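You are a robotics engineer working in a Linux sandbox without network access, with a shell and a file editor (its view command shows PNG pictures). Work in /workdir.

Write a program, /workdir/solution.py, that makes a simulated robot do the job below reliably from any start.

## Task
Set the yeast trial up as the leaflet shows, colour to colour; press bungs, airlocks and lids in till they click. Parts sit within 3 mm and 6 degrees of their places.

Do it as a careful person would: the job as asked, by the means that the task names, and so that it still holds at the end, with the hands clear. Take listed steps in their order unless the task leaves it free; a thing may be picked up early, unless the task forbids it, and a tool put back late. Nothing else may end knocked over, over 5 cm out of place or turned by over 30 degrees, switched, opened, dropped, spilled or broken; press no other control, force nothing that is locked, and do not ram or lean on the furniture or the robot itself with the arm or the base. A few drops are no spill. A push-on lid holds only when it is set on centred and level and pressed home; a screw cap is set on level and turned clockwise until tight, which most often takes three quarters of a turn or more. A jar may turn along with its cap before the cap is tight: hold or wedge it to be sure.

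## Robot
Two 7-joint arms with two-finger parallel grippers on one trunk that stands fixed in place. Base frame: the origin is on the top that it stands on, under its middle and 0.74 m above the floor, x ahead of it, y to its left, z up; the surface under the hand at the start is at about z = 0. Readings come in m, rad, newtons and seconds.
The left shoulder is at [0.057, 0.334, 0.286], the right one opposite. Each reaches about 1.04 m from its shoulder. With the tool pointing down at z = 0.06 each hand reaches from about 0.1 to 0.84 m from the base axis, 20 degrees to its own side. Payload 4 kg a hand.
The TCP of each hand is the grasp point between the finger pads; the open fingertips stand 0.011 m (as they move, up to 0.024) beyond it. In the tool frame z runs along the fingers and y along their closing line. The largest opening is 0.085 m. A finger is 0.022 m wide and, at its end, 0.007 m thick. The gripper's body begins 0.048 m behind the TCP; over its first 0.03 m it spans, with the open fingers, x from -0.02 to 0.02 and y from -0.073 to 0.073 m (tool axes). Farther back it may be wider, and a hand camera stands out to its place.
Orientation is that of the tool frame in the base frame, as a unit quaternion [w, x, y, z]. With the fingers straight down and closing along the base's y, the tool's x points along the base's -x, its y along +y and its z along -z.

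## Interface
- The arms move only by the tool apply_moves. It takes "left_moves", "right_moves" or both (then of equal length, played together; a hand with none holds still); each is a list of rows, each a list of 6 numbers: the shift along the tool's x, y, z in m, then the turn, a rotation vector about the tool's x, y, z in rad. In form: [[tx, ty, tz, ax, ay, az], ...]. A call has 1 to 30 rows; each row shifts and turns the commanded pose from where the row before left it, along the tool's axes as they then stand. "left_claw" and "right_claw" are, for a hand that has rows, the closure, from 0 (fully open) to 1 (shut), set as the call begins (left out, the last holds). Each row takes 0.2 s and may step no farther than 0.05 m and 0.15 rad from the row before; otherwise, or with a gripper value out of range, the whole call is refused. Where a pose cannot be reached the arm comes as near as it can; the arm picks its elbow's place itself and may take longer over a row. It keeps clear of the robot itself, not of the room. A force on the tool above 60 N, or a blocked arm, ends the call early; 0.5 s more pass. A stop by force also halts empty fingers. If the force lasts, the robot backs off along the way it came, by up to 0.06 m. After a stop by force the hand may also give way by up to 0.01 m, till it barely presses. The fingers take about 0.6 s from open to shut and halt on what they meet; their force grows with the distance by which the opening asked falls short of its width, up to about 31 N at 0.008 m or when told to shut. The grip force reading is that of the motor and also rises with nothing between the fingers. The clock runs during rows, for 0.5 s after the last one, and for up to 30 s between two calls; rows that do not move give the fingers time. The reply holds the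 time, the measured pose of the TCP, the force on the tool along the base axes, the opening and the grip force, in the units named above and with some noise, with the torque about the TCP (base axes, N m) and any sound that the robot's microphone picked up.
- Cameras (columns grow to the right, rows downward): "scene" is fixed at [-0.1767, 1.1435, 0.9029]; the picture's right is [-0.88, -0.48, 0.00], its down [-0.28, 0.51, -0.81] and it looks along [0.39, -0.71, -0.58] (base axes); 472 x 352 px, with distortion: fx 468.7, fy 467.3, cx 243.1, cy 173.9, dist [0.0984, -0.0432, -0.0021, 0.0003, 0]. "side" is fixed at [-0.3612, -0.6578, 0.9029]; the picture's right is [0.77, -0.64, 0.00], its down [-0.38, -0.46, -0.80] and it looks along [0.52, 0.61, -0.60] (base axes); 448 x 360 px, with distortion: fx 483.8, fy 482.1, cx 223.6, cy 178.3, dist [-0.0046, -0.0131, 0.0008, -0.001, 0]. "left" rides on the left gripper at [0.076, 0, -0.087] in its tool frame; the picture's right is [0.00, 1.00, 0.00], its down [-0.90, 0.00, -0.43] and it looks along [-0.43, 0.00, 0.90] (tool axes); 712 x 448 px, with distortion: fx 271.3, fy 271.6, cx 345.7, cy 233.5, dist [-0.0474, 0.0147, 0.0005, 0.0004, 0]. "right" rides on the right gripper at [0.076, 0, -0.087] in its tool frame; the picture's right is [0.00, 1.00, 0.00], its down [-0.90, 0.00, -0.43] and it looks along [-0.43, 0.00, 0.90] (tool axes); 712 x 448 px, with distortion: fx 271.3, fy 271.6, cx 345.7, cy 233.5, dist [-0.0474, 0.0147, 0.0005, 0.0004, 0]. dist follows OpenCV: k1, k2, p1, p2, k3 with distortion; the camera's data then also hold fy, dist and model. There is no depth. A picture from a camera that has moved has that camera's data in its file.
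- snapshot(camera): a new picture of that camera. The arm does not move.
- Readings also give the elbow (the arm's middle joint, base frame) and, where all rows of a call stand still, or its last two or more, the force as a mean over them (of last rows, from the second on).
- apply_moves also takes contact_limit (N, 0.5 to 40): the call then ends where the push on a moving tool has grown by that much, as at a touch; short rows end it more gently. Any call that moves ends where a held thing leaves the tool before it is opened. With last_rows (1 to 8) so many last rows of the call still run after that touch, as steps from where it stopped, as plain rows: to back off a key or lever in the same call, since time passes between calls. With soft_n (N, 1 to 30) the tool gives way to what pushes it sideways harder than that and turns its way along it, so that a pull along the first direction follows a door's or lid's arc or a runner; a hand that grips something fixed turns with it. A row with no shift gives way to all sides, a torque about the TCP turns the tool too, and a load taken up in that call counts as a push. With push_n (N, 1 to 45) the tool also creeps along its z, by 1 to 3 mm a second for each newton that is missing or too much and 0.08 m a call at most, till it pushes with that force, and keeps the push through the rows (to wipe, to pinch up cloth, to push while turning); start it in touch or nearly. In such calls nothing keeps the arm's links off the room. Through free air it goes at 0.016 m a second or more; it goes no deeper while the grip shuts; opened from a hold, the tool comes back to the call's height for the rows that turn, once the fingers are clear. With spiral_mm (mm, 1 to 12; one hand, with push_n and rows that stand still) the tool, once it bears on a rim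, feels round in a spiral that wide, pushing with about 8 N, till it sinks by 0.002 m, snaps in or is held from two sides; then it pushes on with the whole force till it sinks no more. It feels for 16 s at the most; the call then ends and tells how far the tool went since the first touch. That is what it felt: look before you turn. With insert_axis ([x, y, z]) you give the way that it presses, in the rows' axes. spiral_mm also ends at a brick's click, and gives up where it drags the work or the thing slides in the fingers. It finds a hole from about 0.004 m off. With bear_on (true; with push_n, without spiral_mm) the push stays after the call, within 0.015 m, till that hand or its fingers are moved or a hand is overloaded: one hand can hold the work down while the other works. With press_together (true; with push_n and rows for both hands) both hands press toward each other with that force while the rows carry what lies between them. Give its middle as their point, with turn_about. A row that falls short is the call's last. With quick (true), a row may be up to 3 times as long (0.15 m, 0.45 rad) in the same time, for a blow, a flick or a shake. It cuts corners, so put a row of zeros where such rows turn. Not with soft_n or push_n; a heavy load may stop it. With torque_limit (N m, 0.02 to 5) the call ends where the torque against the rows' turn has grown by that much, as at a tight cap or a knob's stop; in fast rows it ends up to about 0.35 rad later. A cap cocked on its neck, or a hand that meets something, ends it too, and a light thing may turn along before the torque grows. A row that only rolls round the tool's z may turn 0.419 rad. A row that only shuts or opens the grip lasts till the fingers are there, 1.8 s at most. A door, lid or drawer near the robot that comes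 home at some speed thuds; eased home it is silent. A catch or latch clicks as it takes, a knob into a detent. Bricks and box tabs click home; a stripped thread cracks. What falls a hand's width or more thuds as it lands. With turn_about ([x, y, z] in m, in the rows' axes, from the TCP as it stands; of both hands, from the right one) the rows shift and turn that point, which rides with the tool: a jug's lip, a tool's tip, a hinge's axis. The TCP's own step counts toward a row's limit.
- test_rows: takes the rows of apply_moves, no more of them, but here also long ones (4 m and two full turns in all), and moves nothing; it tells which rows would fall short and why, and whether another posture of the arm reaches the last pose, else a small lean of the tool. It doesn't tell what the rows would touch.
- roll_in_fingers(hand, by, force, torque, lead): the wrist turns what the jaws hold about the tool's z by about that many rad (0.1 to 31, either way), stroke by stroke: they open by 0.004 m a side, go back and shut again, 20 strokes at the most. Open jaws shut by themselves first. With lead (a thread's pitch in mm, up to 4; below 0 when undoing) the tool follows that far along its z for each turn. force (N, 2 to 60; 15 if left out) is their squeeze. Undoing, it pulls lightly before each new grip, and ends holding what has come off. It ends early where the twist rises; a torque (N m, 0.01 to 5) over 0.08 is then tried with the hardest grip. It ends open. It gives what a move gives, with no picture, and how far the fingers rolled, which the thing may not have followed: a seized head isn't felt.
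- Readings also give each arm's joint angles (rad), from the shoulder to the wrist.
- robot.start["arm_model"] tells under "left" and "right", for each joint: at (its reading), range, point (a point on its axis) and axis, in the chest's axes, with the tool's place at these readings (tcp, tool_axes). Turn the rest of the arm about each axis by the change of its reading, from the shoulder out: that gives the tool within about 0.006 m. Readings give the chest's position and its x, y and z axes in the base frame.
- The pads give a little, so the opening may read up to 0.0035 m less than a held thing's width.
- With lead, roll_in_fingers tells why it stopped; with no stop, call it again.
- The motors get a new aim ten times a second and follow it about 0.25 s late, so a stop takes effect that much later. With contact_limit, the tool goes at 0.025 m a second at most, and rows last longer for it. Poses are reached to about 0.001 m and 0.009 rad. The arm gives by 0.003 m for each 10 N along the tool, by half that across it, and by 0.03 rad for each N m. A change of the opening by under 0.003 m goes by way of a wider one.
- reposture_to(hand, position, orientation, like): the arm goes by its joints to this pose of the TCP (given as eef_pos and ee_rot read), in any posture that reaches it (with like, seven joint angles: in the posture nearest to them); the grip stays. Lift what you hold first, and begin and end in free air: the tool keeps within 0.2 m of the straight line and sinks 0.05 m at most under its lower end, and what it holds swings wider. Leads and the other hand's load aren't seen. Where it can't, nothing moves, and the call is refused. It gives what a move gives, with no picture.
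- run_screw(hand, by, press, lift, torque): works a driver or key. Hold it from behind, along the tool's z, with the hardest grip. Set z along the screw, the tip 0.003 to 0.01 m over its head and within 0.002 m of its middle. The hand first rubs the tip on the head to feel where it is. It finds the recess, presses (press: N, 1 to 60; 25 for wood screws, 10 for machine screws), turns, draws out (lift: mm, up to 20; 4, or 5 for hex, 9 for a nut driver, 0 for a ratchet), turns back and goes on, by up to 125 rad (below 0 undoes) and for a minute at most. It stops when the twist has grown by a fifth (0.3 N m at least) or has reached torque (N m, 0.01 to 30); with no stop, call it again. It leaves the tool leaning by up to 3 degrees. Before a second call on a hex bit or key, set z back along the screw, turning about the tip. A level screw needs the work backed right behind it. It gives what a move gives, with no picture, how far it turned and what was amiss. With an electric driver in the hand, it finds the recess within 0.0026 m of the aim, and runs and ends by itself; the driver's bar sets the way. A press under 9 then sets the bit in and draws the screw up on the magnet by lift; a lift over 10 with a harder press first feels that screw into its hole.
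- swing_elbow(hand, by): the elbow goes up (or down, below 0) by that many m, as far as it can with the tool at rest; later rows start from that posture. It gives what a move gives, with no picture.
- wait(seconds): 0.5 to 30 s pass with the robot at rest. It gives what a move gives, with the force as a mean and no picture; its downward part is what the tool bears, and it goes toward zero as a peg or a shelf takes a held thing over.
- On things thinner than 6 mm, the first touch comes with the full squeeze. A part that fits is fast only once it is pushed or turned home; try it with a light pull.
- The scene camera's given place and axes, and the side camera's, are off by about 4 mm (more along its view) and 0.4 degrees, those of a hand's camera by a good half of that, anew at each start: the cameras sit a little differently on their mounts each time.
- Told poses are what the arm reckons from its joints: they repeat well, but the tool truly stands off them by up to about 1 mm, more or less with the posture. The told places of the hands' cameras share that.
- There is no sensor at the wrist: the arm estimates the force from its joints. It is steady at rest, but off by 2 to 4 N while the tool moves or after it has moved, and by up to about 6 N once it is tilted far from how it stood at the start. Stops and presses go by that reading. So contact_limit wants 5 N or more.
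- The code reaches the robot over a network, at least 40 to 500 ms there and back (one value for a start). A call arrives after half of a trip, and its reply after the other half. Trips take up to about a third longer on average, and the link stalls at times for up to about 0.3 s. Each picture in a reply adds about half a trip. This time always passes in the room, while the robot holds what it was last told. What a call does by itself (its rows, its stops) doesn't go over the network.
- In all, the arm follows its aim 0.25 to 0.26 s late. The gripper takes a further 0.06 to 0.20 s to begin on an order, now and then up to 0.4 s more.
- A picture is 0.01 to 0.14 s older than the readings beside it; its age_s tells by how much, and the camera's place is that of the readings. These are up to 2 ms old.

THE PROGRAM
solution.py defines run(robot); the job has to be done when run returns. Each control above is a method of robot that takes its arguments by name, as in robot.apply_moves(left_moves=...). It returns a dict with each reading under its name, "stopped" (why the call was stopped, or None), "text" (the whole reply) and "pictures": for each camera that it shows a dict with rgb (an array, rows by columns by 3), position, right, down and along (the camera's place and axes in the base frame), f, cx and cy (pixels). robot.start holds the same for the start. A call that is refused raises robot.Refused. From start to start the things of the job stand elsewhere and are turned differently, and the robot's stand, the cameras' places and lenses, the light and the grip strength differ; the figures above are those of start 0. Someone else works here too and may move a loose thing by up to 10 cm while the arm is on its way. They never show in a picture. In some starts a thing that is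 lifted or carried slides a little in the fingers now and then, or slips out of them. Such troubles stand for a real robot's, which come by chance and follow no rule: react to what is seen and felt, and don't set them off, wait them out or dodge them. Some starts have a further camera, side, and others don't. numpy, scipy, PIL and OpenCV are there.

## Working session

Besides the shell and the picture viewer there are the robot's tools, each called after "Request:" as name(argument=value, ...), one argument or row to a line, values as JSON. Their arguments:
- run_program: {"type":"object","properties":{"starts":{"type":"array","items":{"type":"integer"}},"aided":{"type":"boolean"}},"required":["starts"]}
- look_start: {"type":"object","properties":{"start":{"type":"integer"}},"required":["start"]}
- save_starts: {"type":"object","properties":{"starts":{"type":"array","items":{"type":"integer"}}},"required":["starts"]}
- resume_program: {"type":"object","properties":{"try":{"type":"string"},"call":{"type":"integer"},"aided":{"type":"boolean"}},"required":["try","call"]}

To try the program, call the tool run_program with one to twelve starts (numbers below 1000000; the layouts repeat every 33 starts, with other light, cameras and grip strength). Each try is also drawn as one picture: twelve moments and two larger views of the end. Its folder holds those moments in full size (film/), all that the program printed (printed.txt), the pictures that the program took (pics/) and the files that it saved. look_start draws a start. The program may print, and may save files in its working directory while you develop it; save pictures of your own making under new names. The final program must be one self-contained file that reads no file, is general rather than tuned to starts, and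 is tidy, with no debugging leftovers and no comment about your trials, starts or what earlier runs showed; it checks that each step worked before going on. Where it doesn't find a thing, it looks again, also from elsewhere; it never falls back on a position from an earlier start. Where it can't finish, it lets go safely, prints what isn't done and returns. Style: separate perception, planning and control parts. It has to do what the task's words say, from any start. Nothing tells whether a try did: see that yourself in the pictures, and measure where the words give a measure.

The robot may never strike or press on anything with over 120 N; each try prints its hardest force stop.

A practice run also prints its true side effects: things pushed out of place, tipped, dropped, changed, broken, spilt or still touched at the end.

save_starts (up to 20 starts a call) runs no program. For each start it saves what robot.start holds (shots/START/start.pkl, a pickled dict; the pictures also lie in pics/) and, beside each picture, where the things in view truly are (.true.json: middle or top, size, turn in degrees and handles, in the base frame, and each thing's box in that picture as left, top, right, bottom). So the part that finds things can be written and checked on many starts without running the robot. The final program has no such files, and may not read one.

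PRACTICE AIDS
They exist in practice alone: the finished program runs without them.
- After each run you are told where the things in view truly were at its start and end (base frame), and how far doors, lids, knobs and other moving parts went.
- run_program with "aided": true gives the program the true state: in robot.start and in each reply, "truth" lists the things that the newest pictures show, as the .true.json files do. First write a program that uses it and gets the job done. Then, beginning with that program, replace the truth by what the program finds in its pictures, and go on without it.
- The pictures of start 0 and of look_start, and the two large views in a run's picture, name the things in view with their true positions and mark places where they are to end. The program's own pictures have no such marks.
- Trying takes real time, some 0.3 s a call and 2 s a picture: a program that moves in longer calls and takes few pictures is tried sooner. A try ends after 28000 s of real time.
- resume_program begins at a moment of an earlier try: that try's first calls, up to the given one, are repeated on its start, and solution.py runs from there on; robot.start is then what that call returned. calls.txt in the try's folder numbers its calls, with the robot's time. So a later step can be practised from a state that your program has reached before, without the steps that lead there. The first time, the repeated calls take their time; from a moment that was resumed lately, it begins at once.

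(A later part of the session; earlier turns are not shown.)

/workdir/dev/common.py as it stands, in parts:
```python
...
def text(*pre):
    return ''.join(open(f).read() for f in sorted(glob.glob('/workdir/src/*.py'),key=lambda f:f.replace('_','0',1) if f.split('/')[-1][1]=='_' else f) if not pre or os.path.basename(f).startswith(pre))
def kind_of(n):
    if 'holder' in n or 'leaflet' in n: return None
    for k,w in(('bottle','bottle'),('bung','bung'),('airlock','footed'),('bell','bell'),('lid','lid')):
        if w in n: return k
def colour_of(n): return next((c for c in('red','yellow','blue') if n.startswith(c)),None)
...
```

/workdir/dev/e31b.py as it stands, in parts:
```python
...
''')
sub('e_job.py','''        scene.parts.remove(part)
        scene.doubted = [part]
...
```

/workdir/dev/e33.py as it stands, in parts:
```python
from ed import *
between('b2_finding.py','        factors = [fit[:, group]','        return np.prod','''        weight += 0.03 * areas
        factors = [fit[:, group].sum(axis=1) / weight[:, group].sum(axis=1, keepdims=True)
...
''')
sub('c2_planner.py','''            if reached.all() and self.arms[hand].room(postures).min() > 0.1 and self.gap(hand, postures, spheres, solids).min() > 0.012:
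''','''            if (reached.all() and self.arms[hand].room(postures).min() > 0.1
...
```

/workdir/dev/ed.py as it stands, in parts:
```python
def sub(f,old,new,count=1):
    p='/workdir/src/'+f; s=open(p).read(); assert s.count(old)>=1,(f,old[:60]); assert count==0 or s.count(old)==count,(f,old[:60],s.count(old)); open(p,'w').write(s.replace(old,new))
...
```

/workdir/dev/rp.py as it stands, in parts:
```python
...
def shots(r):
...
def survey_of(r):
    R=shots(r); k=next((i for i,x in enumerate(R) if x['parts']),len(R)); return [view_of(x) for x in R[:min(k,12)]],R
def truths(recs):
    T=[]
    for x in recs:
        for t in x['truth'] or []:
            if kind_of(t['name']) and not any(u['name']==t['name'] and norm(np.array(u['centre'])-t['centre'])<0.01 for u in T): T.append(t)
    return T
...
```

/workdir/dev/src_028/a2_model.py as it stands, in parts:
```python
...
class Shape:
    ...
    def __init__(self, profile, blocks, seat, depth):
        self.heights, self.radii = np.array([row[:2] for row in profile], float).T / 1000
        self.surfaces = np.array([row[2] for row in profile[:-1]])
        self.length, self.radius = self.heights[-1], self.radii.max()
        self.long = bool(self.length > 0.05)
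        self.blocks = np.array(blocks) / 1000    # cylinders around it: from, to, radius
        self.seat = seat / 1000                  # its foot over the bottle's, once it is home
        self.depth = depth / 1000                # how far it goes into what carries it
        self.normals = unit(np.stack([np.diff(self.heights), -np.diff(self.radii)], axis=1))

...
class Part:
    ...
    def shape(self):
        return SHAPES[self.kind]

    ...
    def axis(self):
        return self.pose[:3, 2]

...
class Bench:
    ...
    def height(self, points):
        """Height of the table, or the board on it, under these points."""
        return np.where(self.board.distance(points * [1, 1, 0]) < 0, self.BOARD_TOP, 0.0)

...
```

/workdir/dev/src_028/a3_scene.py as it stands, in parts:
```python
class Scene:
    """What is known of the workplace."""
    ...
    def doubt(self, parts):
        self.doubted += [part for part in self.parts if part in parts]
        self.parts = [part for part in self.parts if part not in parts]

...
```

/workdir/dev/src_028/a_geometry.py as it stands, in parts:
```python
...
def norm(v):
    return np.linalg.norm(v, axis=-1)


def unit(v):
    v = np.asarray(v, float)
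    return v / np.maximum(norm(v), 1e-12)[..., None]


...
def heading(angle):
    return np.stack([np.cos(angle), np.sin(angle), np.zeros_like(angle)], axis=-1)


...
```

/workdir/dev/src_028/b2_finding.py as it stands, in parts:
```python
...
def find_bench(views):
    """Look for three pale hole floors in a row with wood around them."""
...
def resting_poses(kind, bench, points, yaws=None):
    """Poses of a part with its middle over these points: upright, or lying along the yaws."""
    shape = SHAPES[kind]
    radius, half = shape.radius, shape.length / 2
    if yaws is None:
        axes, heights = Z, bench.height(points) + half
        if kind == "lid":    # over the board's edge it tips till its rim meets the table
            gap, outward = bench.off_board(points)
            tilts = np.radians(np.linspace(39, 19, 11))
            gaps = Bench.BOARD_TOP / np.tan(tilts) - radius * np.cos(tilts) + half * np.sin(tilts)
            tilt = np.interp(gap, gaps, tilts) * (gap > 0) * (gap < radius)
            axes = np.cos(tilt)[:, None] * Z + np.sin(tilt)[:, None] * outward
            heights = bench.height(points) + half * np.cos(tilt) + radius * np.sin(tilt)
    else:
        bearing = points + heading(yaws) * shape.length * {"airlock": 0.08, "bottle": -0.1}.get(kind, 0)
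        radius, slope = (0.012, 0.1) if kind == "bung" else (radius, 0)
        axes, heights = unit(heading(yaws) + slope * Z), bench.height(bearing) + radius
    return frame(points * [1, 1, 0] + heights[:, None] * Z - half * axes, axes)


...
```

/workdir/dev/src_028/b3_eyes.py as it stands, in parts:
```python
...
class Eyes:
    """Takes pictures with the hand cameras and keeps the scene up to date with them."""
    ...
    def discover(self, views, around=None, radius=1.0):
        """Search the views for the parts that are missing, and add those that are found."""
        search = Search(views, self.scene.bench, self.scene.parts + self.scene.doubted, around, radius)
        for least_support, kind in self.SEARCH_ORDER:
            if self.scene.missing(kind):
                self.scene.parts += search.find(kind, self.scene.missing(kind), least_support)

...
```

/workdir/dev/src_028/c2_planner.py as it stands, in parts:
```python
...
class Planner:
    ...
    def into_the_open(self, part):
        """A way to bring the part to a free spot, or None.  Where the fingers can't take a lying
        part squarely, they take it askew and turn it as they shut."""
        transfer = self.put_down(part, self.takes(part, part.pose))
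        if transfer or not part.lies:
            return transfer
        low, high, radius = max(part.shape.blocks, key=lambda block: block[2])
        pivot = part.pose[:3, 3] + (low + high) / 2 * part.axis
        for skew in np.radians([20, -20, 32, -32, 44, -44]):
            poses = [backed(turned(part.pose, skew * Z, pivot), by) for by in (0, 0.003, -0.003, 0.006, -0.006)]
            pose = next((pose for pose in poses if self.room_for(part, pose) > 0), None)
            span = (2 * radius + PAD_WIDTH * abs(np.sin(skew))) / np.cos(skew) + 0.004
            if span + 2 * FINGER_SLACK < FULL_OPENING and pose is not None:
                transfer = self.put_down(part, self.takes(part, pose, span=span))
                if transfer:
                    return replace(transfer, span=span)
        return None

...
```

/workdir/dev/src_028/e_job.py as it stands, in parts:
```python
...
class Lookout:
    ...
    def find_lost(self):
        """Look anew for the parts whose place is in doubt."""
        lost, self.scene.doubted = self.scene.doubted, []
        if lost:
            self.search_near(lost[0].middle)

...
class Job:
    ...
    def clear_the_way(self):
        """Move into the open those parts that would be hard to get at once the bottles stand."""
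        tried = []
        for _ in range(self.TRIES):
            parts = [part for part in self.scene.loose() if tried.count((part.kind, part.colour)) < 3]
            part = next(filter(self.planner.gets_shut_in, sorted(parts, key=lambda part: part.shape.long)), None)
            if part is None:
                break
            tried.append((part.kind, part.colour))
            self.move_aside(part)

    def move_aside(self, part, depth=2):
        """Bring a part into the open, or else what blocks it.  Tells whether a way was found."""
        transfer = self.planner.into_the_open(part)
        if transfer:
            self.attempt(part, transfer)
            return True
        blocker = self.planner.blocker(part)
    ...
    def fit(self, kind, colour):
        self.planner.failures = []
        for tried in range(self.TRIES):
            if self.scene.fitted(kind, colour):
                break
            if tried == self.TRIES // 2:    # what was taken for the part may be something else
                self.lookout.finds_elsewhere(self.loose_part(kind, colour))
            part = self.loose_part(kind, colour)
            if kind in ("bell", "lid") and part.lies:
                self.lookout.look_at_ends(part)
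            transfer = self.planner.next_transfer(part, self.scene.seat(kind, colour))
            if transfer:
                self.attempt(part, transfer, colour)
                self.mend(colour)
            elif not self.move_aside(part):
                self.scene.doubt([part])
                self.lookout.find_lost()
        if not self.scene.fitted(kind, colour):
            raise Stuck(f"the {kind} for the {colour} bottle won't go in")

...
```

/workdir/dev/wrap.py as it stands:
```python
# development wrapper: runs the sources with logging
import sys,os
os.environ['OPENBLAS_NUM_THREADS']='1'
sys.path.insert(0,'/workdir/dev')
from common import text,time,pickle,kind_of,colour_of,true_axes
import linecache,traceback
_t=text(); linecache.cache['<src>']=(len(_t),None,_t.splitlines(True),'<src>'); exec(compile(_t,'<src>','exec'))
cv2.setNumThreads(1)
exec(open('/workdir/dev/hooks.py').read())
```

```bash
cd /workdir; cut -c1-1200 runs/031*156/log.txt | head -30
```

```text
  23.9 #13 mount right 6 [3.8, -2.3, -4.6] [0.35 0.5 ]
  40.0 #19   reposture left True
  46.0 #25 mount left 5 [-1.1, -0.5, 0.6] [0.31 0.46]
  48.5 #27 discover 12 ['b-bottle err[-0.1, 0.4, -0.6] tilt0/0', 'y-bottle err[-0.4, 0.4, -0.6] tilt0/0', 'r-bottle err[-0.5, 0.8, 0.3] tilt90/90', 'r-airlock err[0.0, 1.3, -0.2] tilt90/90', 'y-airlock err[0.1, 1.8, -0.2] tilt90/90', 'b-airlock err[-0.1, 1.8, -0.2] tilt90/90', 'r-lid err[-0.5, 1.2, -0.5] tilt0/0', 'b-lid err[-0.8, 1.0, -0.5] tilt0/0', 'y-lid err[-0.2, 0.2, -0.5] tilt0/0', 'y-bung err[-0.3, 0.4, -0.0] tilt0/0', 'r-bung err[0.0, 0.6, -0.0] tilt0/0', 'b-bung err[-0.0, 0.7, -0.0] tilt0/0', '--bell err[-0.4, 1.3, -0.0] tilt0/0', '--bell err[-0.9, 1.5, -0.0] tilt0/0', '--bell err[-0.2, 0.8, 0.0] tilt0/0'] MISSING []
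  48.5 #27 bench [399.6, 81.2, -0.0] ('red', 'yellow', 'blue')
  48.5 #27 == b-airlock right DOWN c2.5 phi90 h2 lean15 w7/7 [503.9, -43.2, 27.8] cpu19
  78.6 #30   reposture right True
  80.2 #32   refit b-airlock True err[7.3, -3.4, -12.1] tilt90/90
  80.2 #32 SETBACK the part lies otherwise than was planned for []
  80.2 #32 == r-bottle left DOWN c5.2 phi90 h61 lean15 w57/57 [614.5, 383.8, 28.3] cpu46
 121.8 #34   reposture left True
 122.9 #36   refit r-bottle True err[-0.4, 0.5, 0.2] tilt90/90
 125.0 #38   refit r-bottle True err[-0.4, 0.5, 0.0] tilt90/90
 130.8 #41   grip 55.7
 132.5 #43   hand r-bottle s0.76 d [-0.1, 0.0, 0.7] -0.6deg err[-0.4, 1.1, 0.4] tilt89/90
 146.2 #45   reposture left True
 146.2 #46   hand r-bottle s0.74 d [-0.0, 0.0, 0.0] -0.0deg err[0.2, 0.5, 0.7] tilt90/91
 153.4 #51   refit r-bottle True err[0.2, 0.7, 0.2] tilt90/90
 153.4 #51 == r-bottle left FIT red c0.9 phi45 h72 lean45 w57/57 [273.2, -249.3, 40.2] cpu48
 159.9 #52   reposture left True
 161.9 #54   refit r-bottle True err[0.3, 0.9, 0.1] tilt90/90
 163.9 #56   refit r-bottle True err[0.3, 0.8, -0.0] tilt90/90
 169.6 #59   grip 56.1
```

```bash
cd /workdir/dev; cat sv.py | head -40; ls ../runs/*/shots.pkl | wc -l; ls -d ../runs/02[4-7]*/ | xargs -n1 basename | tr '\n' ' '; df -h /workdir | tail -1; cat ../src/b1_pictures.py
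```

```text
from pt import *
exec(source('a','b','c1')); G=globals()
RUNS={**{s:f'010_start{s}' for s in range(4)},**{s:f'011_start{s}' for s in(4,5,9,12,19,20,21,24)}}
def build(d):
    A={h:Arm(d['start'],h) for h in HANDS}; V=[]
    for h in HANDS:
        L=[v for v in d['views'] if v['hand']==h]; M,sup=find_mount([v['pic'] for v in L]); W=[]
        for v in L:
            p=v['pic']; tool=frame(p['position'],p['along'],p['right'])@invert(CAMERA_MOUNT)
            if os.environ.get('TOOL'): tool[:3,3]=v['tool'][:3,3]
            o=[x for x in HANDS if x!=h][0]
            W.append(View(p,tool@M,gripper_solids(tool,v['width'])+CAMERA_POST+[A[x].column() for x in HANDS]+A[o].solids(v['joints'][o])+A[h].solids(v['joints'][h])[:1])); W[-1].hand=h
        w=wood_chroma(W)
        for v in W: v.classify(w); v.wood=w
        V+=W
    return V
def get(s):
    d=loadviews(RUNS[s]); return build(d),d['views'][0]['truth']
def crop(v,P,r,k):
    u=v.project(P[None])[0][0]; x,y=int(u[0]),int(u[1]); R=int(r*271/norm(P-v.eye))
    x0,y0=max(0,x-R),max(0,y-R); return (x0,y0,min(712,x+R),min(448,y+R))
def nearest(V,P,n): return sorted([v for v in V if v.sees(P[None])[0]],key=lambda v:norm(v.eye-P))[:n]
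def boxlines(v,im,S,k=1,o=(0,0),col=(0,255,0)):
    c=np.array(list(itertools.product((-1,1),repeat=3)))
    for a in c:
        for b in c:
            if np.abs(a-b).sum()==2 and (a<=b).all():
                P=transform(S.pose,np.linspace(a,b,60)*S.half); u,ok=v.project(P)
                for p in u[ok]: cv2.circle(im,tuple(np.round(((p-o+.5)*k-.5)*16).astype(int).tolist()),8,col,-1,cv2.LINE_AA,4)
46
024_start1 025_start33 025_start35 025_start37 025_start38 025_start40 025_start41 025_start44 025_start46 025_start53 025_start54 025_start55 025_start64 026_start70 026_start71 026_start73 026_start74 026_start75 026_start78 026_start79 026_start86 026_start87 026_start90 026_start94 026_start97 027_start103 027_start104 027_start106 027_start108 027_start111 027_start113 027_start119 027_start120 027_start123 027_start124 027_start127 027_start130 /dev/vda        252G  6.8G   75G   9% /
# =============================================================================
# Perception
# =============================================================================

PALE, ANY = 3, -1    # after the three colours: the channel for clear plastic, and for none
OPPONENTS = np.array([[0.33, 0.33, 0.33], [1.2, 0, -1.2], [0.9, -1.8, 0.9]], np.float32).T


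def ramp(value, low, high):
    return np.clip((value - low) / (high - low), 0, 1)


def chroma(rgb):
    """Log ratios red over green and green over blue, which shade hardly changes."""
    logs = np.log(rgb.astype(np.float32) + 6)
    return logs[..., :2] - logs[..., 1:]


def gripper_solids(tool, opening):
    """What the gripper hides from its own camera."""
    side, tip = opening / 2, fingertip_reach(opening)
    solids = [Solid.box(tool, (-0.03, -0.075, -0.1), (0.022, 0.075, -0.037))]
    for mirror in (tool, tool @ frame(np.zeros(3), Z, -X)):
        solids += [Solid.box(mirror, (-0.012, side + 0.001, tip - 0.04), (0.012, side + 0.014, tip)),
                   Solid.box(mirror, (-0.02, side + 0.002, -0.06), (0.02, side + 0.038, tip - 0.036))]
    return solids


class View:
    """A hand camera's picture, rid of distortion, and what each of its pixels looks like."""

    def __init__(self, picture, camera, occluders=()):
        self.focal = np.array([picture["f"], picture.get("fy", picture["f"])])
        self.centre = np.array([picture["cx"], picture["cy"]])
        matrix = np.vstack([np.column_stack([np.diag(self.focal), self.centre]), Z])
        self.size = np.array(picture["rgb"].shape[1::-1])
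        maps = cv2.initUndistortRectifyMap(matrix, np.array(picture.get("dist", np.zeros(5))), None,
                                           matrix, self.size.tolist(), cv2.CV_32FC1)
        rgb = cv2.remap(picture["rgb"], *maps, cv2.INTER_CUBIC, borderMode=cv2.BORDER_REPLICATE)
        self.rgb = cv2.GaussianBlur(rgb, (0, 0), 0.6)
        self.camera = camera
        self.occluders = list(occluders)
        self.wood = self.looks = None

    @property
    def eye(self):
        return self.camera[:3, 3]

    def project(self, points):
        """Pixel positions, and whether they lie in the picture."""
        local = (points - self.eye) @ self.camera[:3, :3]
        pixels = local[..., :2] / np.maximum(local[..., 2:], 1e-3) * self.focal + self.centre
        return pixels, (local[..., 2] > 0.02) & np.all((pixels > 1) & (pixels < self.size - 2), axis=-1)

    def sees(self, points, solids=()):
        seen = self.project(points)[1]
        for solid in (*self.occluders, *solids):
            seen &= ~solid.hides(self.eye, points)
        return seen

    def pixels(self, picture, points):
        """What a picture like this view's has at these points."""
        column, row = np.clip(np.round(self.project(points)[0]), 0, self.size - 1).astype(int).T
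        return picture[row, column]

    def paint(self, mask, points, value):
        """Fill the convex outline of the points."""
        points = points[(points - self.eye) @ self.camera[:3, 2] > 0.015]
        if len(points) > 2:
            pixels = np.round(self.project(points)[0]).astype(np.int32)
            cv2.fillConvexPoly(mask, cv2.convexHull(pixels), value)

    def area(self, shown, hidden):
        """Mask of the pixels that show one of the first solids and none of the others."""
        mask = np.zeros(self.rgb.shape[:2], np.uint8)
        for solid in shown:
            self.paint(mask, solid.hull(), 1)
        for solid in (*self.occluders, *hidden):
            self.paint(mask, solid.hull(), 0)
        return cv2.erode(mask, np.ones((3, 3), np.uint8))

    def classify(self, wood):
        """Rate each pixel as red, yellow, blue and pale, given the chroma of bare wood."""
        red_green, green_blue = np.moveaxis(chroma(self.rgb) - wood, -1, 0)
        warmth = red_green + green_blue
        red = ramp(red_green - 0.5 * green_blue, 0.22, 0.5)
        yellow = ramp(green_blue - 0.5 * red_green, 0.14, 0.36)
        blue = ramp(-warmth, 0.66, 0.95) * (1 - red)
        pale = ramp(-warmth, 0.1, 0.28) * (1 - np.maximum(red, blue))
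        self.wood = wood
        self.looks = (255 * np.dstack([red, yellow, blue, pale])).astype(np.uint8)

    def slopes(self):
        """How the colour changes to the right and downward, as a share of the brightness."""
        rgb = self.rgb.astype(np.float32)
        level = cv2.blur(rgb.mean(axis=2), (9, 9))[..., None] + 20
        return [cv2.Sobel(rgb @ OPPONENTS, cv2.CV_32F, *way, scale=0.25) / level for way in ((1, 0), (0, 1))]

    def outline_strength(self, outline, pose):
        """How plainly (0 to 1) edges run along the outline of a body at this pose.  Those that
        run down the picture count less, since the fingers have such edges, too."""
        points, outward, _ = outline(pose, self)
        if len(points) < 10:
            return 0.0
        pixels = self.project(points)[0]
        x, y = unit(self.project(points + 0.001 * outward)[0] - pixels).T[..., None]
        right, down = (cv2.remap(slope, pixels[None].astype(np.float32), None, cv2.INTER_LINEAR)[0]
                       for slope in self.slopes)
        strength = np.maximum(norm(x * right + y * down) - 1.5 * norm(y * right - x * down), 0)
        return np.average(strength / (strength + 0.04), weights=0.15 + y[:, 0] ** 2)

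    def edges_near(self, points, outward, channels, reach):
        """Edges that cross the lines through the points: offsets in pixels, their weights,
        and the size of a pixel.  An edge counts more if its channel fades outward."""
        pixel = (points - self.eye) @ self.camera[:3, 2] / self.focal[0]
        steps = np.arange(-reach - 2, reach + 3)
        spots = self.project(points[:, None] + (pixel[:, None] * outward)[:, None] * steps[:, None])[0]
        spots = spots.astype(np.float32)
        rgb = cv2.remap(self.rgb, spots, None, cv2.INTER_LINEAR, borderMode=cv2.BORDER_REPLICATE)
        rgb = rgb.astype(np.float32)
        contrast = norm((rgb[:, 2:] - rgb[:, :-2]) @ OPPONENTS) / (rgb.mean(axis=(1, 2))[:, None] + 20)
        before, here, after = contrast[:, :-2], contrast[:, 1:-1], contrast[:, 2:]
        peak = (here > before) & (here >= after)
        offsets = steps[2:-2] + peak * 0.5 * (after - before) / np.maximum(2 * here - before - after, 1e-6)
        fades = np.full(here.shape, 0.3)
        if self.looks is not None:
            looks = cv2.remap(self.looks, spots, None, cv2.INTER_LINEAR, borderMode=cv2.BORDER_REPLICATE)
            looks = looks[np.arange(len(points)), :, channels] / 255
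            fades = np.where(channels[:, None] == ANY, fades, ramp(looks[:, :-4] - looks[:, 4:], -0.05, 0.6))
        return offsets, peak * ramp(here, 0.04, 0.22) * (0.1 + 0.9 * fades), pixel


def align(pose, outline, views, about, spread, reaches=(8, 3), expected=None):
    """Move a pose till its outline lies on the edges in the views.

    outline(pose, view) gives the visible points, their outward directions and channels.
    spread is how far the expected pose is trusted: a 6 x 6 covariance of its shift and its
    turn about a point of the body.  Gives the pose and the share of its outline that is found.
    """
    expected = pose if expected is None else expected
    prior = np.linalg.inv(spread)
    support = 0.0
    for reach in reaches:
        pivot = transform(pose, about[None])[0]
        found = []
        for view in views:
            points, outward, channels = outline(pose, view)
            if len(points) > 3:
                offsets, weights, pixel = view.edges_near(points, outward, channels, reach)
                rates = np.hstack([outward, np.cross(points - pivot, outward)]) / pixel[:, None]
                found.append((offsets, weights, rates))
        if not found:
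            return pose, 0.0
        offsets, weights, rates = (np.concatenate(column) for column in zip(*found))
        back = np.append(transform(expected, about[None])[0] - pivot,
                         rotation_vector(expected[:3, :3] @ pose[:3, :3].T))
        change = np.zeros(6)
        for blur in np.geomspace(0.6 * reach, 0.2 * reach, 8):
            near = weights * np.exp(-0.5 * ((offsets - (rates @ change)[:, None]) / blur) ** 2)
            total = near.sum(axis=1)
            trust = total / (total + 0.25)
            targets = dot(near, offsets) / (total + 1e-9)
            weighted = rates.T * trust / (0.5 + blur) ** 2
            change = np.linalg.solve(weighted @ rates + prior, weighted @ targets + prior @ back)
        pose = shifted(turned(pose, change[3:], pivot), change[:3])
        support = trust.mean() / 0.8
    return pose, support


def covariance(shift, turn, axes=np.eye(3)):
    """Spread of a pose from the standard deviations along, and about, these axes."""
    out = np.zeros((6, 6))
    out[:3, :3] = axes * np.square(shift) @ axes.T
    out[3:, 3:] = axes * np.square(turn) @ axes.T
    return out


def pad_outline(tool, view):
    """The sharp edges of the two pads of the open gripper, as an outline of the tool."""
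    front, rear, tip, root = 0.011, -0.0108, 0.011, -0.0263
    face, seam, back = 0.0426, 0.0442, 0.0493
    segments = np.array([[(front, face, tip), (rear, face, tip)],
                         [(rear, face, tip), (rear, face, root)],
                         [(front, seam, tip), (front, seam, root)],
                         [(front, back, tip), (front, back, root)],
                         [(front, seam, root), (front, back, root)],
                         [(rear, face, root), (rear, face + 0.003, root)]])
    a, b = transform(tool, np.vstack([segments, segments * [1, -1, 1]])).transpose(1, 0, 2)
    points = a + np.linspace(0.2, 0.85, 10)[:, None, None] * (b - a)
    outward = unit(np.cross(b - a, points - view.eye))
    return points.reshape(-1, 3), outward.reshape(-1, 3), np.full(points.size // 3, ANY)


def find_mount(pictures):
    """Where a hand's camera really sits on the tool, from pictures of its open fingers."""
    views = [View(picture, CAMERA_MOUNT) for picture in pictures]
    eye = CAMERA_MOUNT[:3, 3]
    spread = covariance([0.003] * 3, [0.002] * 3)
    guesses = np.array(list(itertools.product((-0.003, 0, 0.003), repeat=3)))
    fits = [align(frame(guess), pad_outline, views[:3], eye, spread, (6, 3), np.eye(4)) for guess in guesses]
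    tool = max(fits, key=lambda fit: fit[1])[0]
    tool, support = align(tool, pad_outline, views, eye, spread, (3, 2), np.eye(4))
    return invert(tool) @ CAMERA_MOUNT, support
```

```bash
cd /workdir/dev; export OPENBLAS_NUM_THREADS=1
sed -i "s#glob.glob('/workdir/src/\*.py')#glob.glob(os.environ.get('SRC','/workdir/src')+'/*.py')#" common.py
python - <<'E'
from ed import *
sub('b2_finding.py','''        bearing = points + heading(yaws) * shape.length * {"airlock": 0.08, "bottle": -0.1}.get(kind, 0)
        radius, slope = (0.012, 0.1) if kind == "bung" else (radius, 0)
        axes, heights = unit(heading(yaws) + slope * Z), bench.height(bearing) + radius
''','''        low, high, _ = shape.thickest    # it is on the board if either end of that stretch is
        ground = [bench.height(points + (low + share * (high - low) - half) * heading(yaws)) for share in (0.15, 0.85)]
        radius, slope = (0.012, 0.1) if kind == "bung" else (radius, 0)
        axes, heights = unit(heading(yaws) + slope * Z), np.maximum(*ground) + radius
''')
sub('a2_model.py','''        self.seat = seat / 1000 ''','''        self.thickest = max(self.blocks, key=lambda block: block[2])
        self.seat = seat / 1000 ''')
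sub('c2_planner.py','max(part.shape.blocks, key=lambda block: block[2])','part.shape.thickest')
E
cat > reg.py <<'E'
# survey regression over recorded runs
from rp import *
runs=sorted(os.path.basename(os.path.dirname(f)) for f in glob.glob('/workdir/runs/*/shots.pkl') if os.path.basename(os.path.dirname(f))[:3]>='025')
if len(sys.argv)>1: runs=[r for r in runs if any(r.startswith(a) for a in sys.argv[1:])]
for r in runs:
    V,R=survey_of(r)
    if len(V)<10: continue
    sc=Scene(); sc.bench=find_bench(V[:11]); ey=Eyes(None,None,sc); ey.discover(V); T=truths([v.rec for v in V]); out=[]; E=[]
    for p in sc.parts:
        c=[t for t in T if kind_of(t['name'])==p.kind and (p.kind=='bell' or colour_of(t['name'])==p.colour)]
        if not c: continue
        t=min(c,key=lambda t:norm(np.array(t['centre'])-p.middle)); e=(p.middle-t['centre'])*1000; tilt=np.degrees(np.arccos(np.clip(p.axis[2],-1,1))); E.append(norm(e))
        if norm(e)>3.5 or abs(tilt-t['tilt'])>5: out.append(f"{p.colour}-{p.kind} {e.round(0)} tilt{tilt:.0f}/{t['tilt']}")
    print(r,len(sc.parts),f'{np.mean(E):.1f}',out,flush=True)
E
(SRC=/workdir/dev/src_028 python reg.py > o1.txt 2>&1 &) ; time python reg.py > o2.txt 2>&1; sleep 5; paste -d'|' o1.txt o2.txt | cut -c1-250
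```

```text
025_start33 15 1.2 []|025_start33 15 1.2 []
025_start35 15 0.8 []|025_start35 15 0.8 []
025_start37 15 0.9 []|025_start37 15 0.9 []
025_start38 15 0.8 []|025_start38 15 0.8 []
025_start40 15 1.1 []|025_start40 15 1.1 []
025_start41 13 1.2 []|025_start41 13 1.2 []
025_start44 15 0.5 []|025_start44 15 0.5 []
025_start46 15 0.6 []|025_start46 15 0.6 []
025_start53 15 0.8 []|025_start53 15 0.8 []
025_start54 12 0.5 []|025_start54 12 0.5 []
025_start55 15 0.8 []|025_start55 15 0.8 []
025_start64 15 0.6 []|025_start64 15 0.6 []
026_start70 15 1.2 []|026_start70 15 1.2 []
026_start71 15 1.1 []|026_start71 15 1.1 []
026_start73 15 1.2 []|026_start73 15 1.2 []
026_start74 14 1.2 []|026_start74 14 1.2 []
026_start75 15 0.8 []|026_start75 15 0.8 []
026_start78 15 1.1 []|026_start78 15 1.1 []
026_start79 15 0.8 []|026_start79 15 0.8 []
026_start86 15 1.3 []|026_start86 15 1.3 []
026_start87 15 38.9 ['yellow-bottle [  2. -20.   0.] tilt90/90', 'None-bell [239. 481. -12.] tilt0/0']|026_start87 15 2.0 []
026_start90 15 0.9 []|026_start90 15 0.9 []
026_start94 15 1.2 []|026_start94 15 1.2 []
026_start97 15 0.9 []|026_start97 15 0.9 []
027_start103 15 1.3 []|027_start103 15 1.3 []
027_start104 15 0.8 []|027_start104 15 0.7 []
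027_start106 15 0.6 []|027_start106 15 0.6 []
027_start108 15 0.9 []|027_start108 15 0.9 []
027_start111 15 0.6 []|027_start111 15 0.6 []
027_start113 15 0.8 []|027_start113 15 0.8 []
027_start119 15 1.2 []|027_start119 15 1.2 []
027_start120 15 1.0 []|027_start120 15 1.0 []
027_start123 15 1.3 []|027_start123 15 1.3 []
027_start124 15 1.2 []|027_start124 15 1.2 []
027_start127 15 1.3 []|027_start127 15 1.3 []
027_start130 15 0.7 []|027_start130 15 0.7 []
031_start156 15 1.1 []|031_start156 15 1.1 []
real	4m54.594s
user	4m46.958s
sys	0m0.903s
```

```bash
cd /workdir/dev; export OPENBLAS_NUM_THREADS=1
python - <<'E'
from ed import *
sub('e_job.py','''            tried.append((part.kind, part.colour))
            self.move_aside(part)
''','''            tried.append((part.kind, part.colour))
            self.make_way(part)

    def make_way(self, part):
        """Move things so that the part can be got at.  If there is no way, it may have been seen wrong."""
        if not self.move_aside(part):
            self.scene.doubt([part])
            self.lookout.find_lost()
''')
sub('e_job.py','''            elif not self.move_aside(part):
                self.scene.doubt([part])
                self.lookout.find_lost()
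''','''            else:
                self.make_way(part)
''')
E
cat t75.py; timeout 500 python t75.py | cut -c1-220; grep -h "SETBACK" ../runs/02[5-7]*/log.txt | sed -E 's/.*SETBACK //; s/\[.*//' | sort | uniq -c | sort -rn; grep STOPPED ../runs/02[5-7]*/log.txt | grep -v "changed by as much" | cut -c1-230 | head -20
```

```text
# slip-outs: where and when
from rp import *
for d in sorted(glob.glob('/workdir/runs/0[23]*')):
    if not os.path.exists(d+'/calls.pkl'): continue
    C=loadall(d+'/calls.pkl'); g=None
    for i,(n,name,k,r) in enumerate(C):
        h='left' if 'left_moves' in k or k.get('hand')=='left' else 'right'
        if k.get(h+'_claw')==1 and r[h+'_gripper_width']>.004 and (g is None or n-g[0]>3): g=(n,r['time_s'],np.array(r[h+'_eef_pos']),r[h+'_gripper_width'])
        t=r['text']
        if 'left the' in t or 'thud' in t or 'slid' in t or 'slip' in t:
            print(d[-12:],n,name,'since grip',n-g[0],f"{r['time_s']-g[1]:.1f}s w{g[3]*1000:.0f}",'from',(g[2]*1000).round(),'at',(np.array(r[h+'_eef_pos'])*1000).round(),[l[:70] for l in t.splitlines() if 'left the' in l or 'thud' in l or 'sli' in l])
/025_start38 345 apply_moves since grip 34 45.2s w20 from [484.   8.  59.] at [406. 235. 265.] ['heard: thud']
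/025_start40 115 apply_moves since grip 3 4.0s w26 from [549. 482.  32.] at [550. 482.  92.] ['stopped in row 1 (left hand): the held thing left the tool; the comman']
/025_start55 370 apply_moves since grip 12 15.0s w20 from [ 380. -311.   62.] at [405. 130. 258.] ['heard: thud']
/026_start71 113 apply_moves since grip 1 2.3s w26 from [552. 567.  32.] at [551. 568. 102.] ['stopped in row 5 (left hand): the held thing left the tool; the comman']
/026_start75 66 apply_moves since grip 9 12.0s w8 from [425. -39.  50.] at [ 196. -183.  120.] ['heard: thud']
/026_start90 57 apply_moves since grip 3 4.4s w55 from [610. 385.  39.] at [479. 375. 249.] ['stopped in row 8 (left hand): the held thing left the tool; the comman']
027_start108 98 apply_moves since grip 1 2.3s w56 from [ 230. -348.   46.] at [ 230. -348.  117.] ['stopped in row 5 (right hand): the held thing left the tool; the comma']
027_start119 479 reposture_to since grip 4 15.7s w20 from [232.  24.  47.] at [261. 408. 220.] ['heard: thud', 'stopped (left hand): the held thing left the tool; the commanded pose ']
027_start130 206 apply_moves since grip 1 2.0s w26 from [324. 451.  55.] at [324. 452. 126.] ['stopped in row 5 (left hand): the held thing left the tool; the comman']
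027_start130 378 apply_moves since grip 3 6.2s w19 from [158.  55.  28.] at [217. -34.  93.] ['stopped in row 20 (left hand): the held thing left the tool; the comma']
     16 a part has been moved 
     11 the part lies otherwise than was planned for 
     11 the hand was stopped 
      4 the part has slipped out 
      3 the arm was stopped on its way 
      2 the fingers met something 
      2 the bell won't go in 
      1 the part doesn't show between the fingers 
      1 the part didn't stay where it was put 
      1 the lid won't go in 
      1 the fingers missed the part 
      1 the bung won't go in 
      1 the bell doesn't show at its seat 
../runs/025_start40/log.txt: 239.4 #115   STOPPED apply_moves stopped in row 1 (left hand): the held thing left the tool; the commanded pose is now the  [549.6, 481.9, 92.3] F [-0.0, -1.0, -1.0] q [-0.22, 0.88, 0.36, 1.29, -0.44, 
../runs/026_start71/log.txt: 209.8 #113   STOPPED apply_moves stopped in row 5 (left hand): the held thing left the tool; the commanded pose is now the  [550.6, 567.7, 101.9] F [1.0, 1.0, 1.0] q [-0.5, 0.92, 0.13, 1.13, -0.29, 1.3
../runs/026_start90/log.txt: 118.8 #57   STOPPED apply_moves stopped in row 8 (left hand): the held thing left the tool; the commanded pose is now the  [479.0, 374.9, 248.8] F [-1.0, -0.0, 0.0] q [-0.2, 0.37, 0.08, 1.62, -0.23, 1.
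../runs/027_start108/log.txt: 226.9 #98   STOPPED apply_moves stopped in row 5 (right hand): the held thing left the tool; the commanded pose is now the [230.3, -347.5, 116.6] F [2.0, 2.0, -0.0] q [-0.14, 0.67, 0.08, 2.04, -0.08, 
../runs/027_start119/log.txt:1023.8 #479   STOPPED reposture_to stopped (left hand): the held thing left the tool; the commanded pose is now the measured  [261.1, 408.0, 220.2] F [-0.0, -0.0, -2.0] q [-0.76, 0.31, 0.22, 2.08, -0.4
../runs/027_start130/log.txt: 330.6 #206   STOPPED apply_moves stopped in row 5 (left hand): the held thing left the tool; the commanded pose is now the  [323.6, 452.4, 125.6] F [-2.0, 1.0, -1.0] q [-0.1, 0.27, 0.4, 2.27, -0.16, 0
../runs/027_start130/log.txt: 583.4 #378   STOPPED apply_moves stopped in row 20 (left hand): the held thing left the tool; the commanded pose is now the [216.6, -34.4, 92.7] F [-1.0, 1.0, -0.0] q [1.02, 0.6, -0.39, 1.89, 0.51, 0.
```

```bash
cd /workdir; cp dev/wrap.py solution.py
```

```text
(no output)
```

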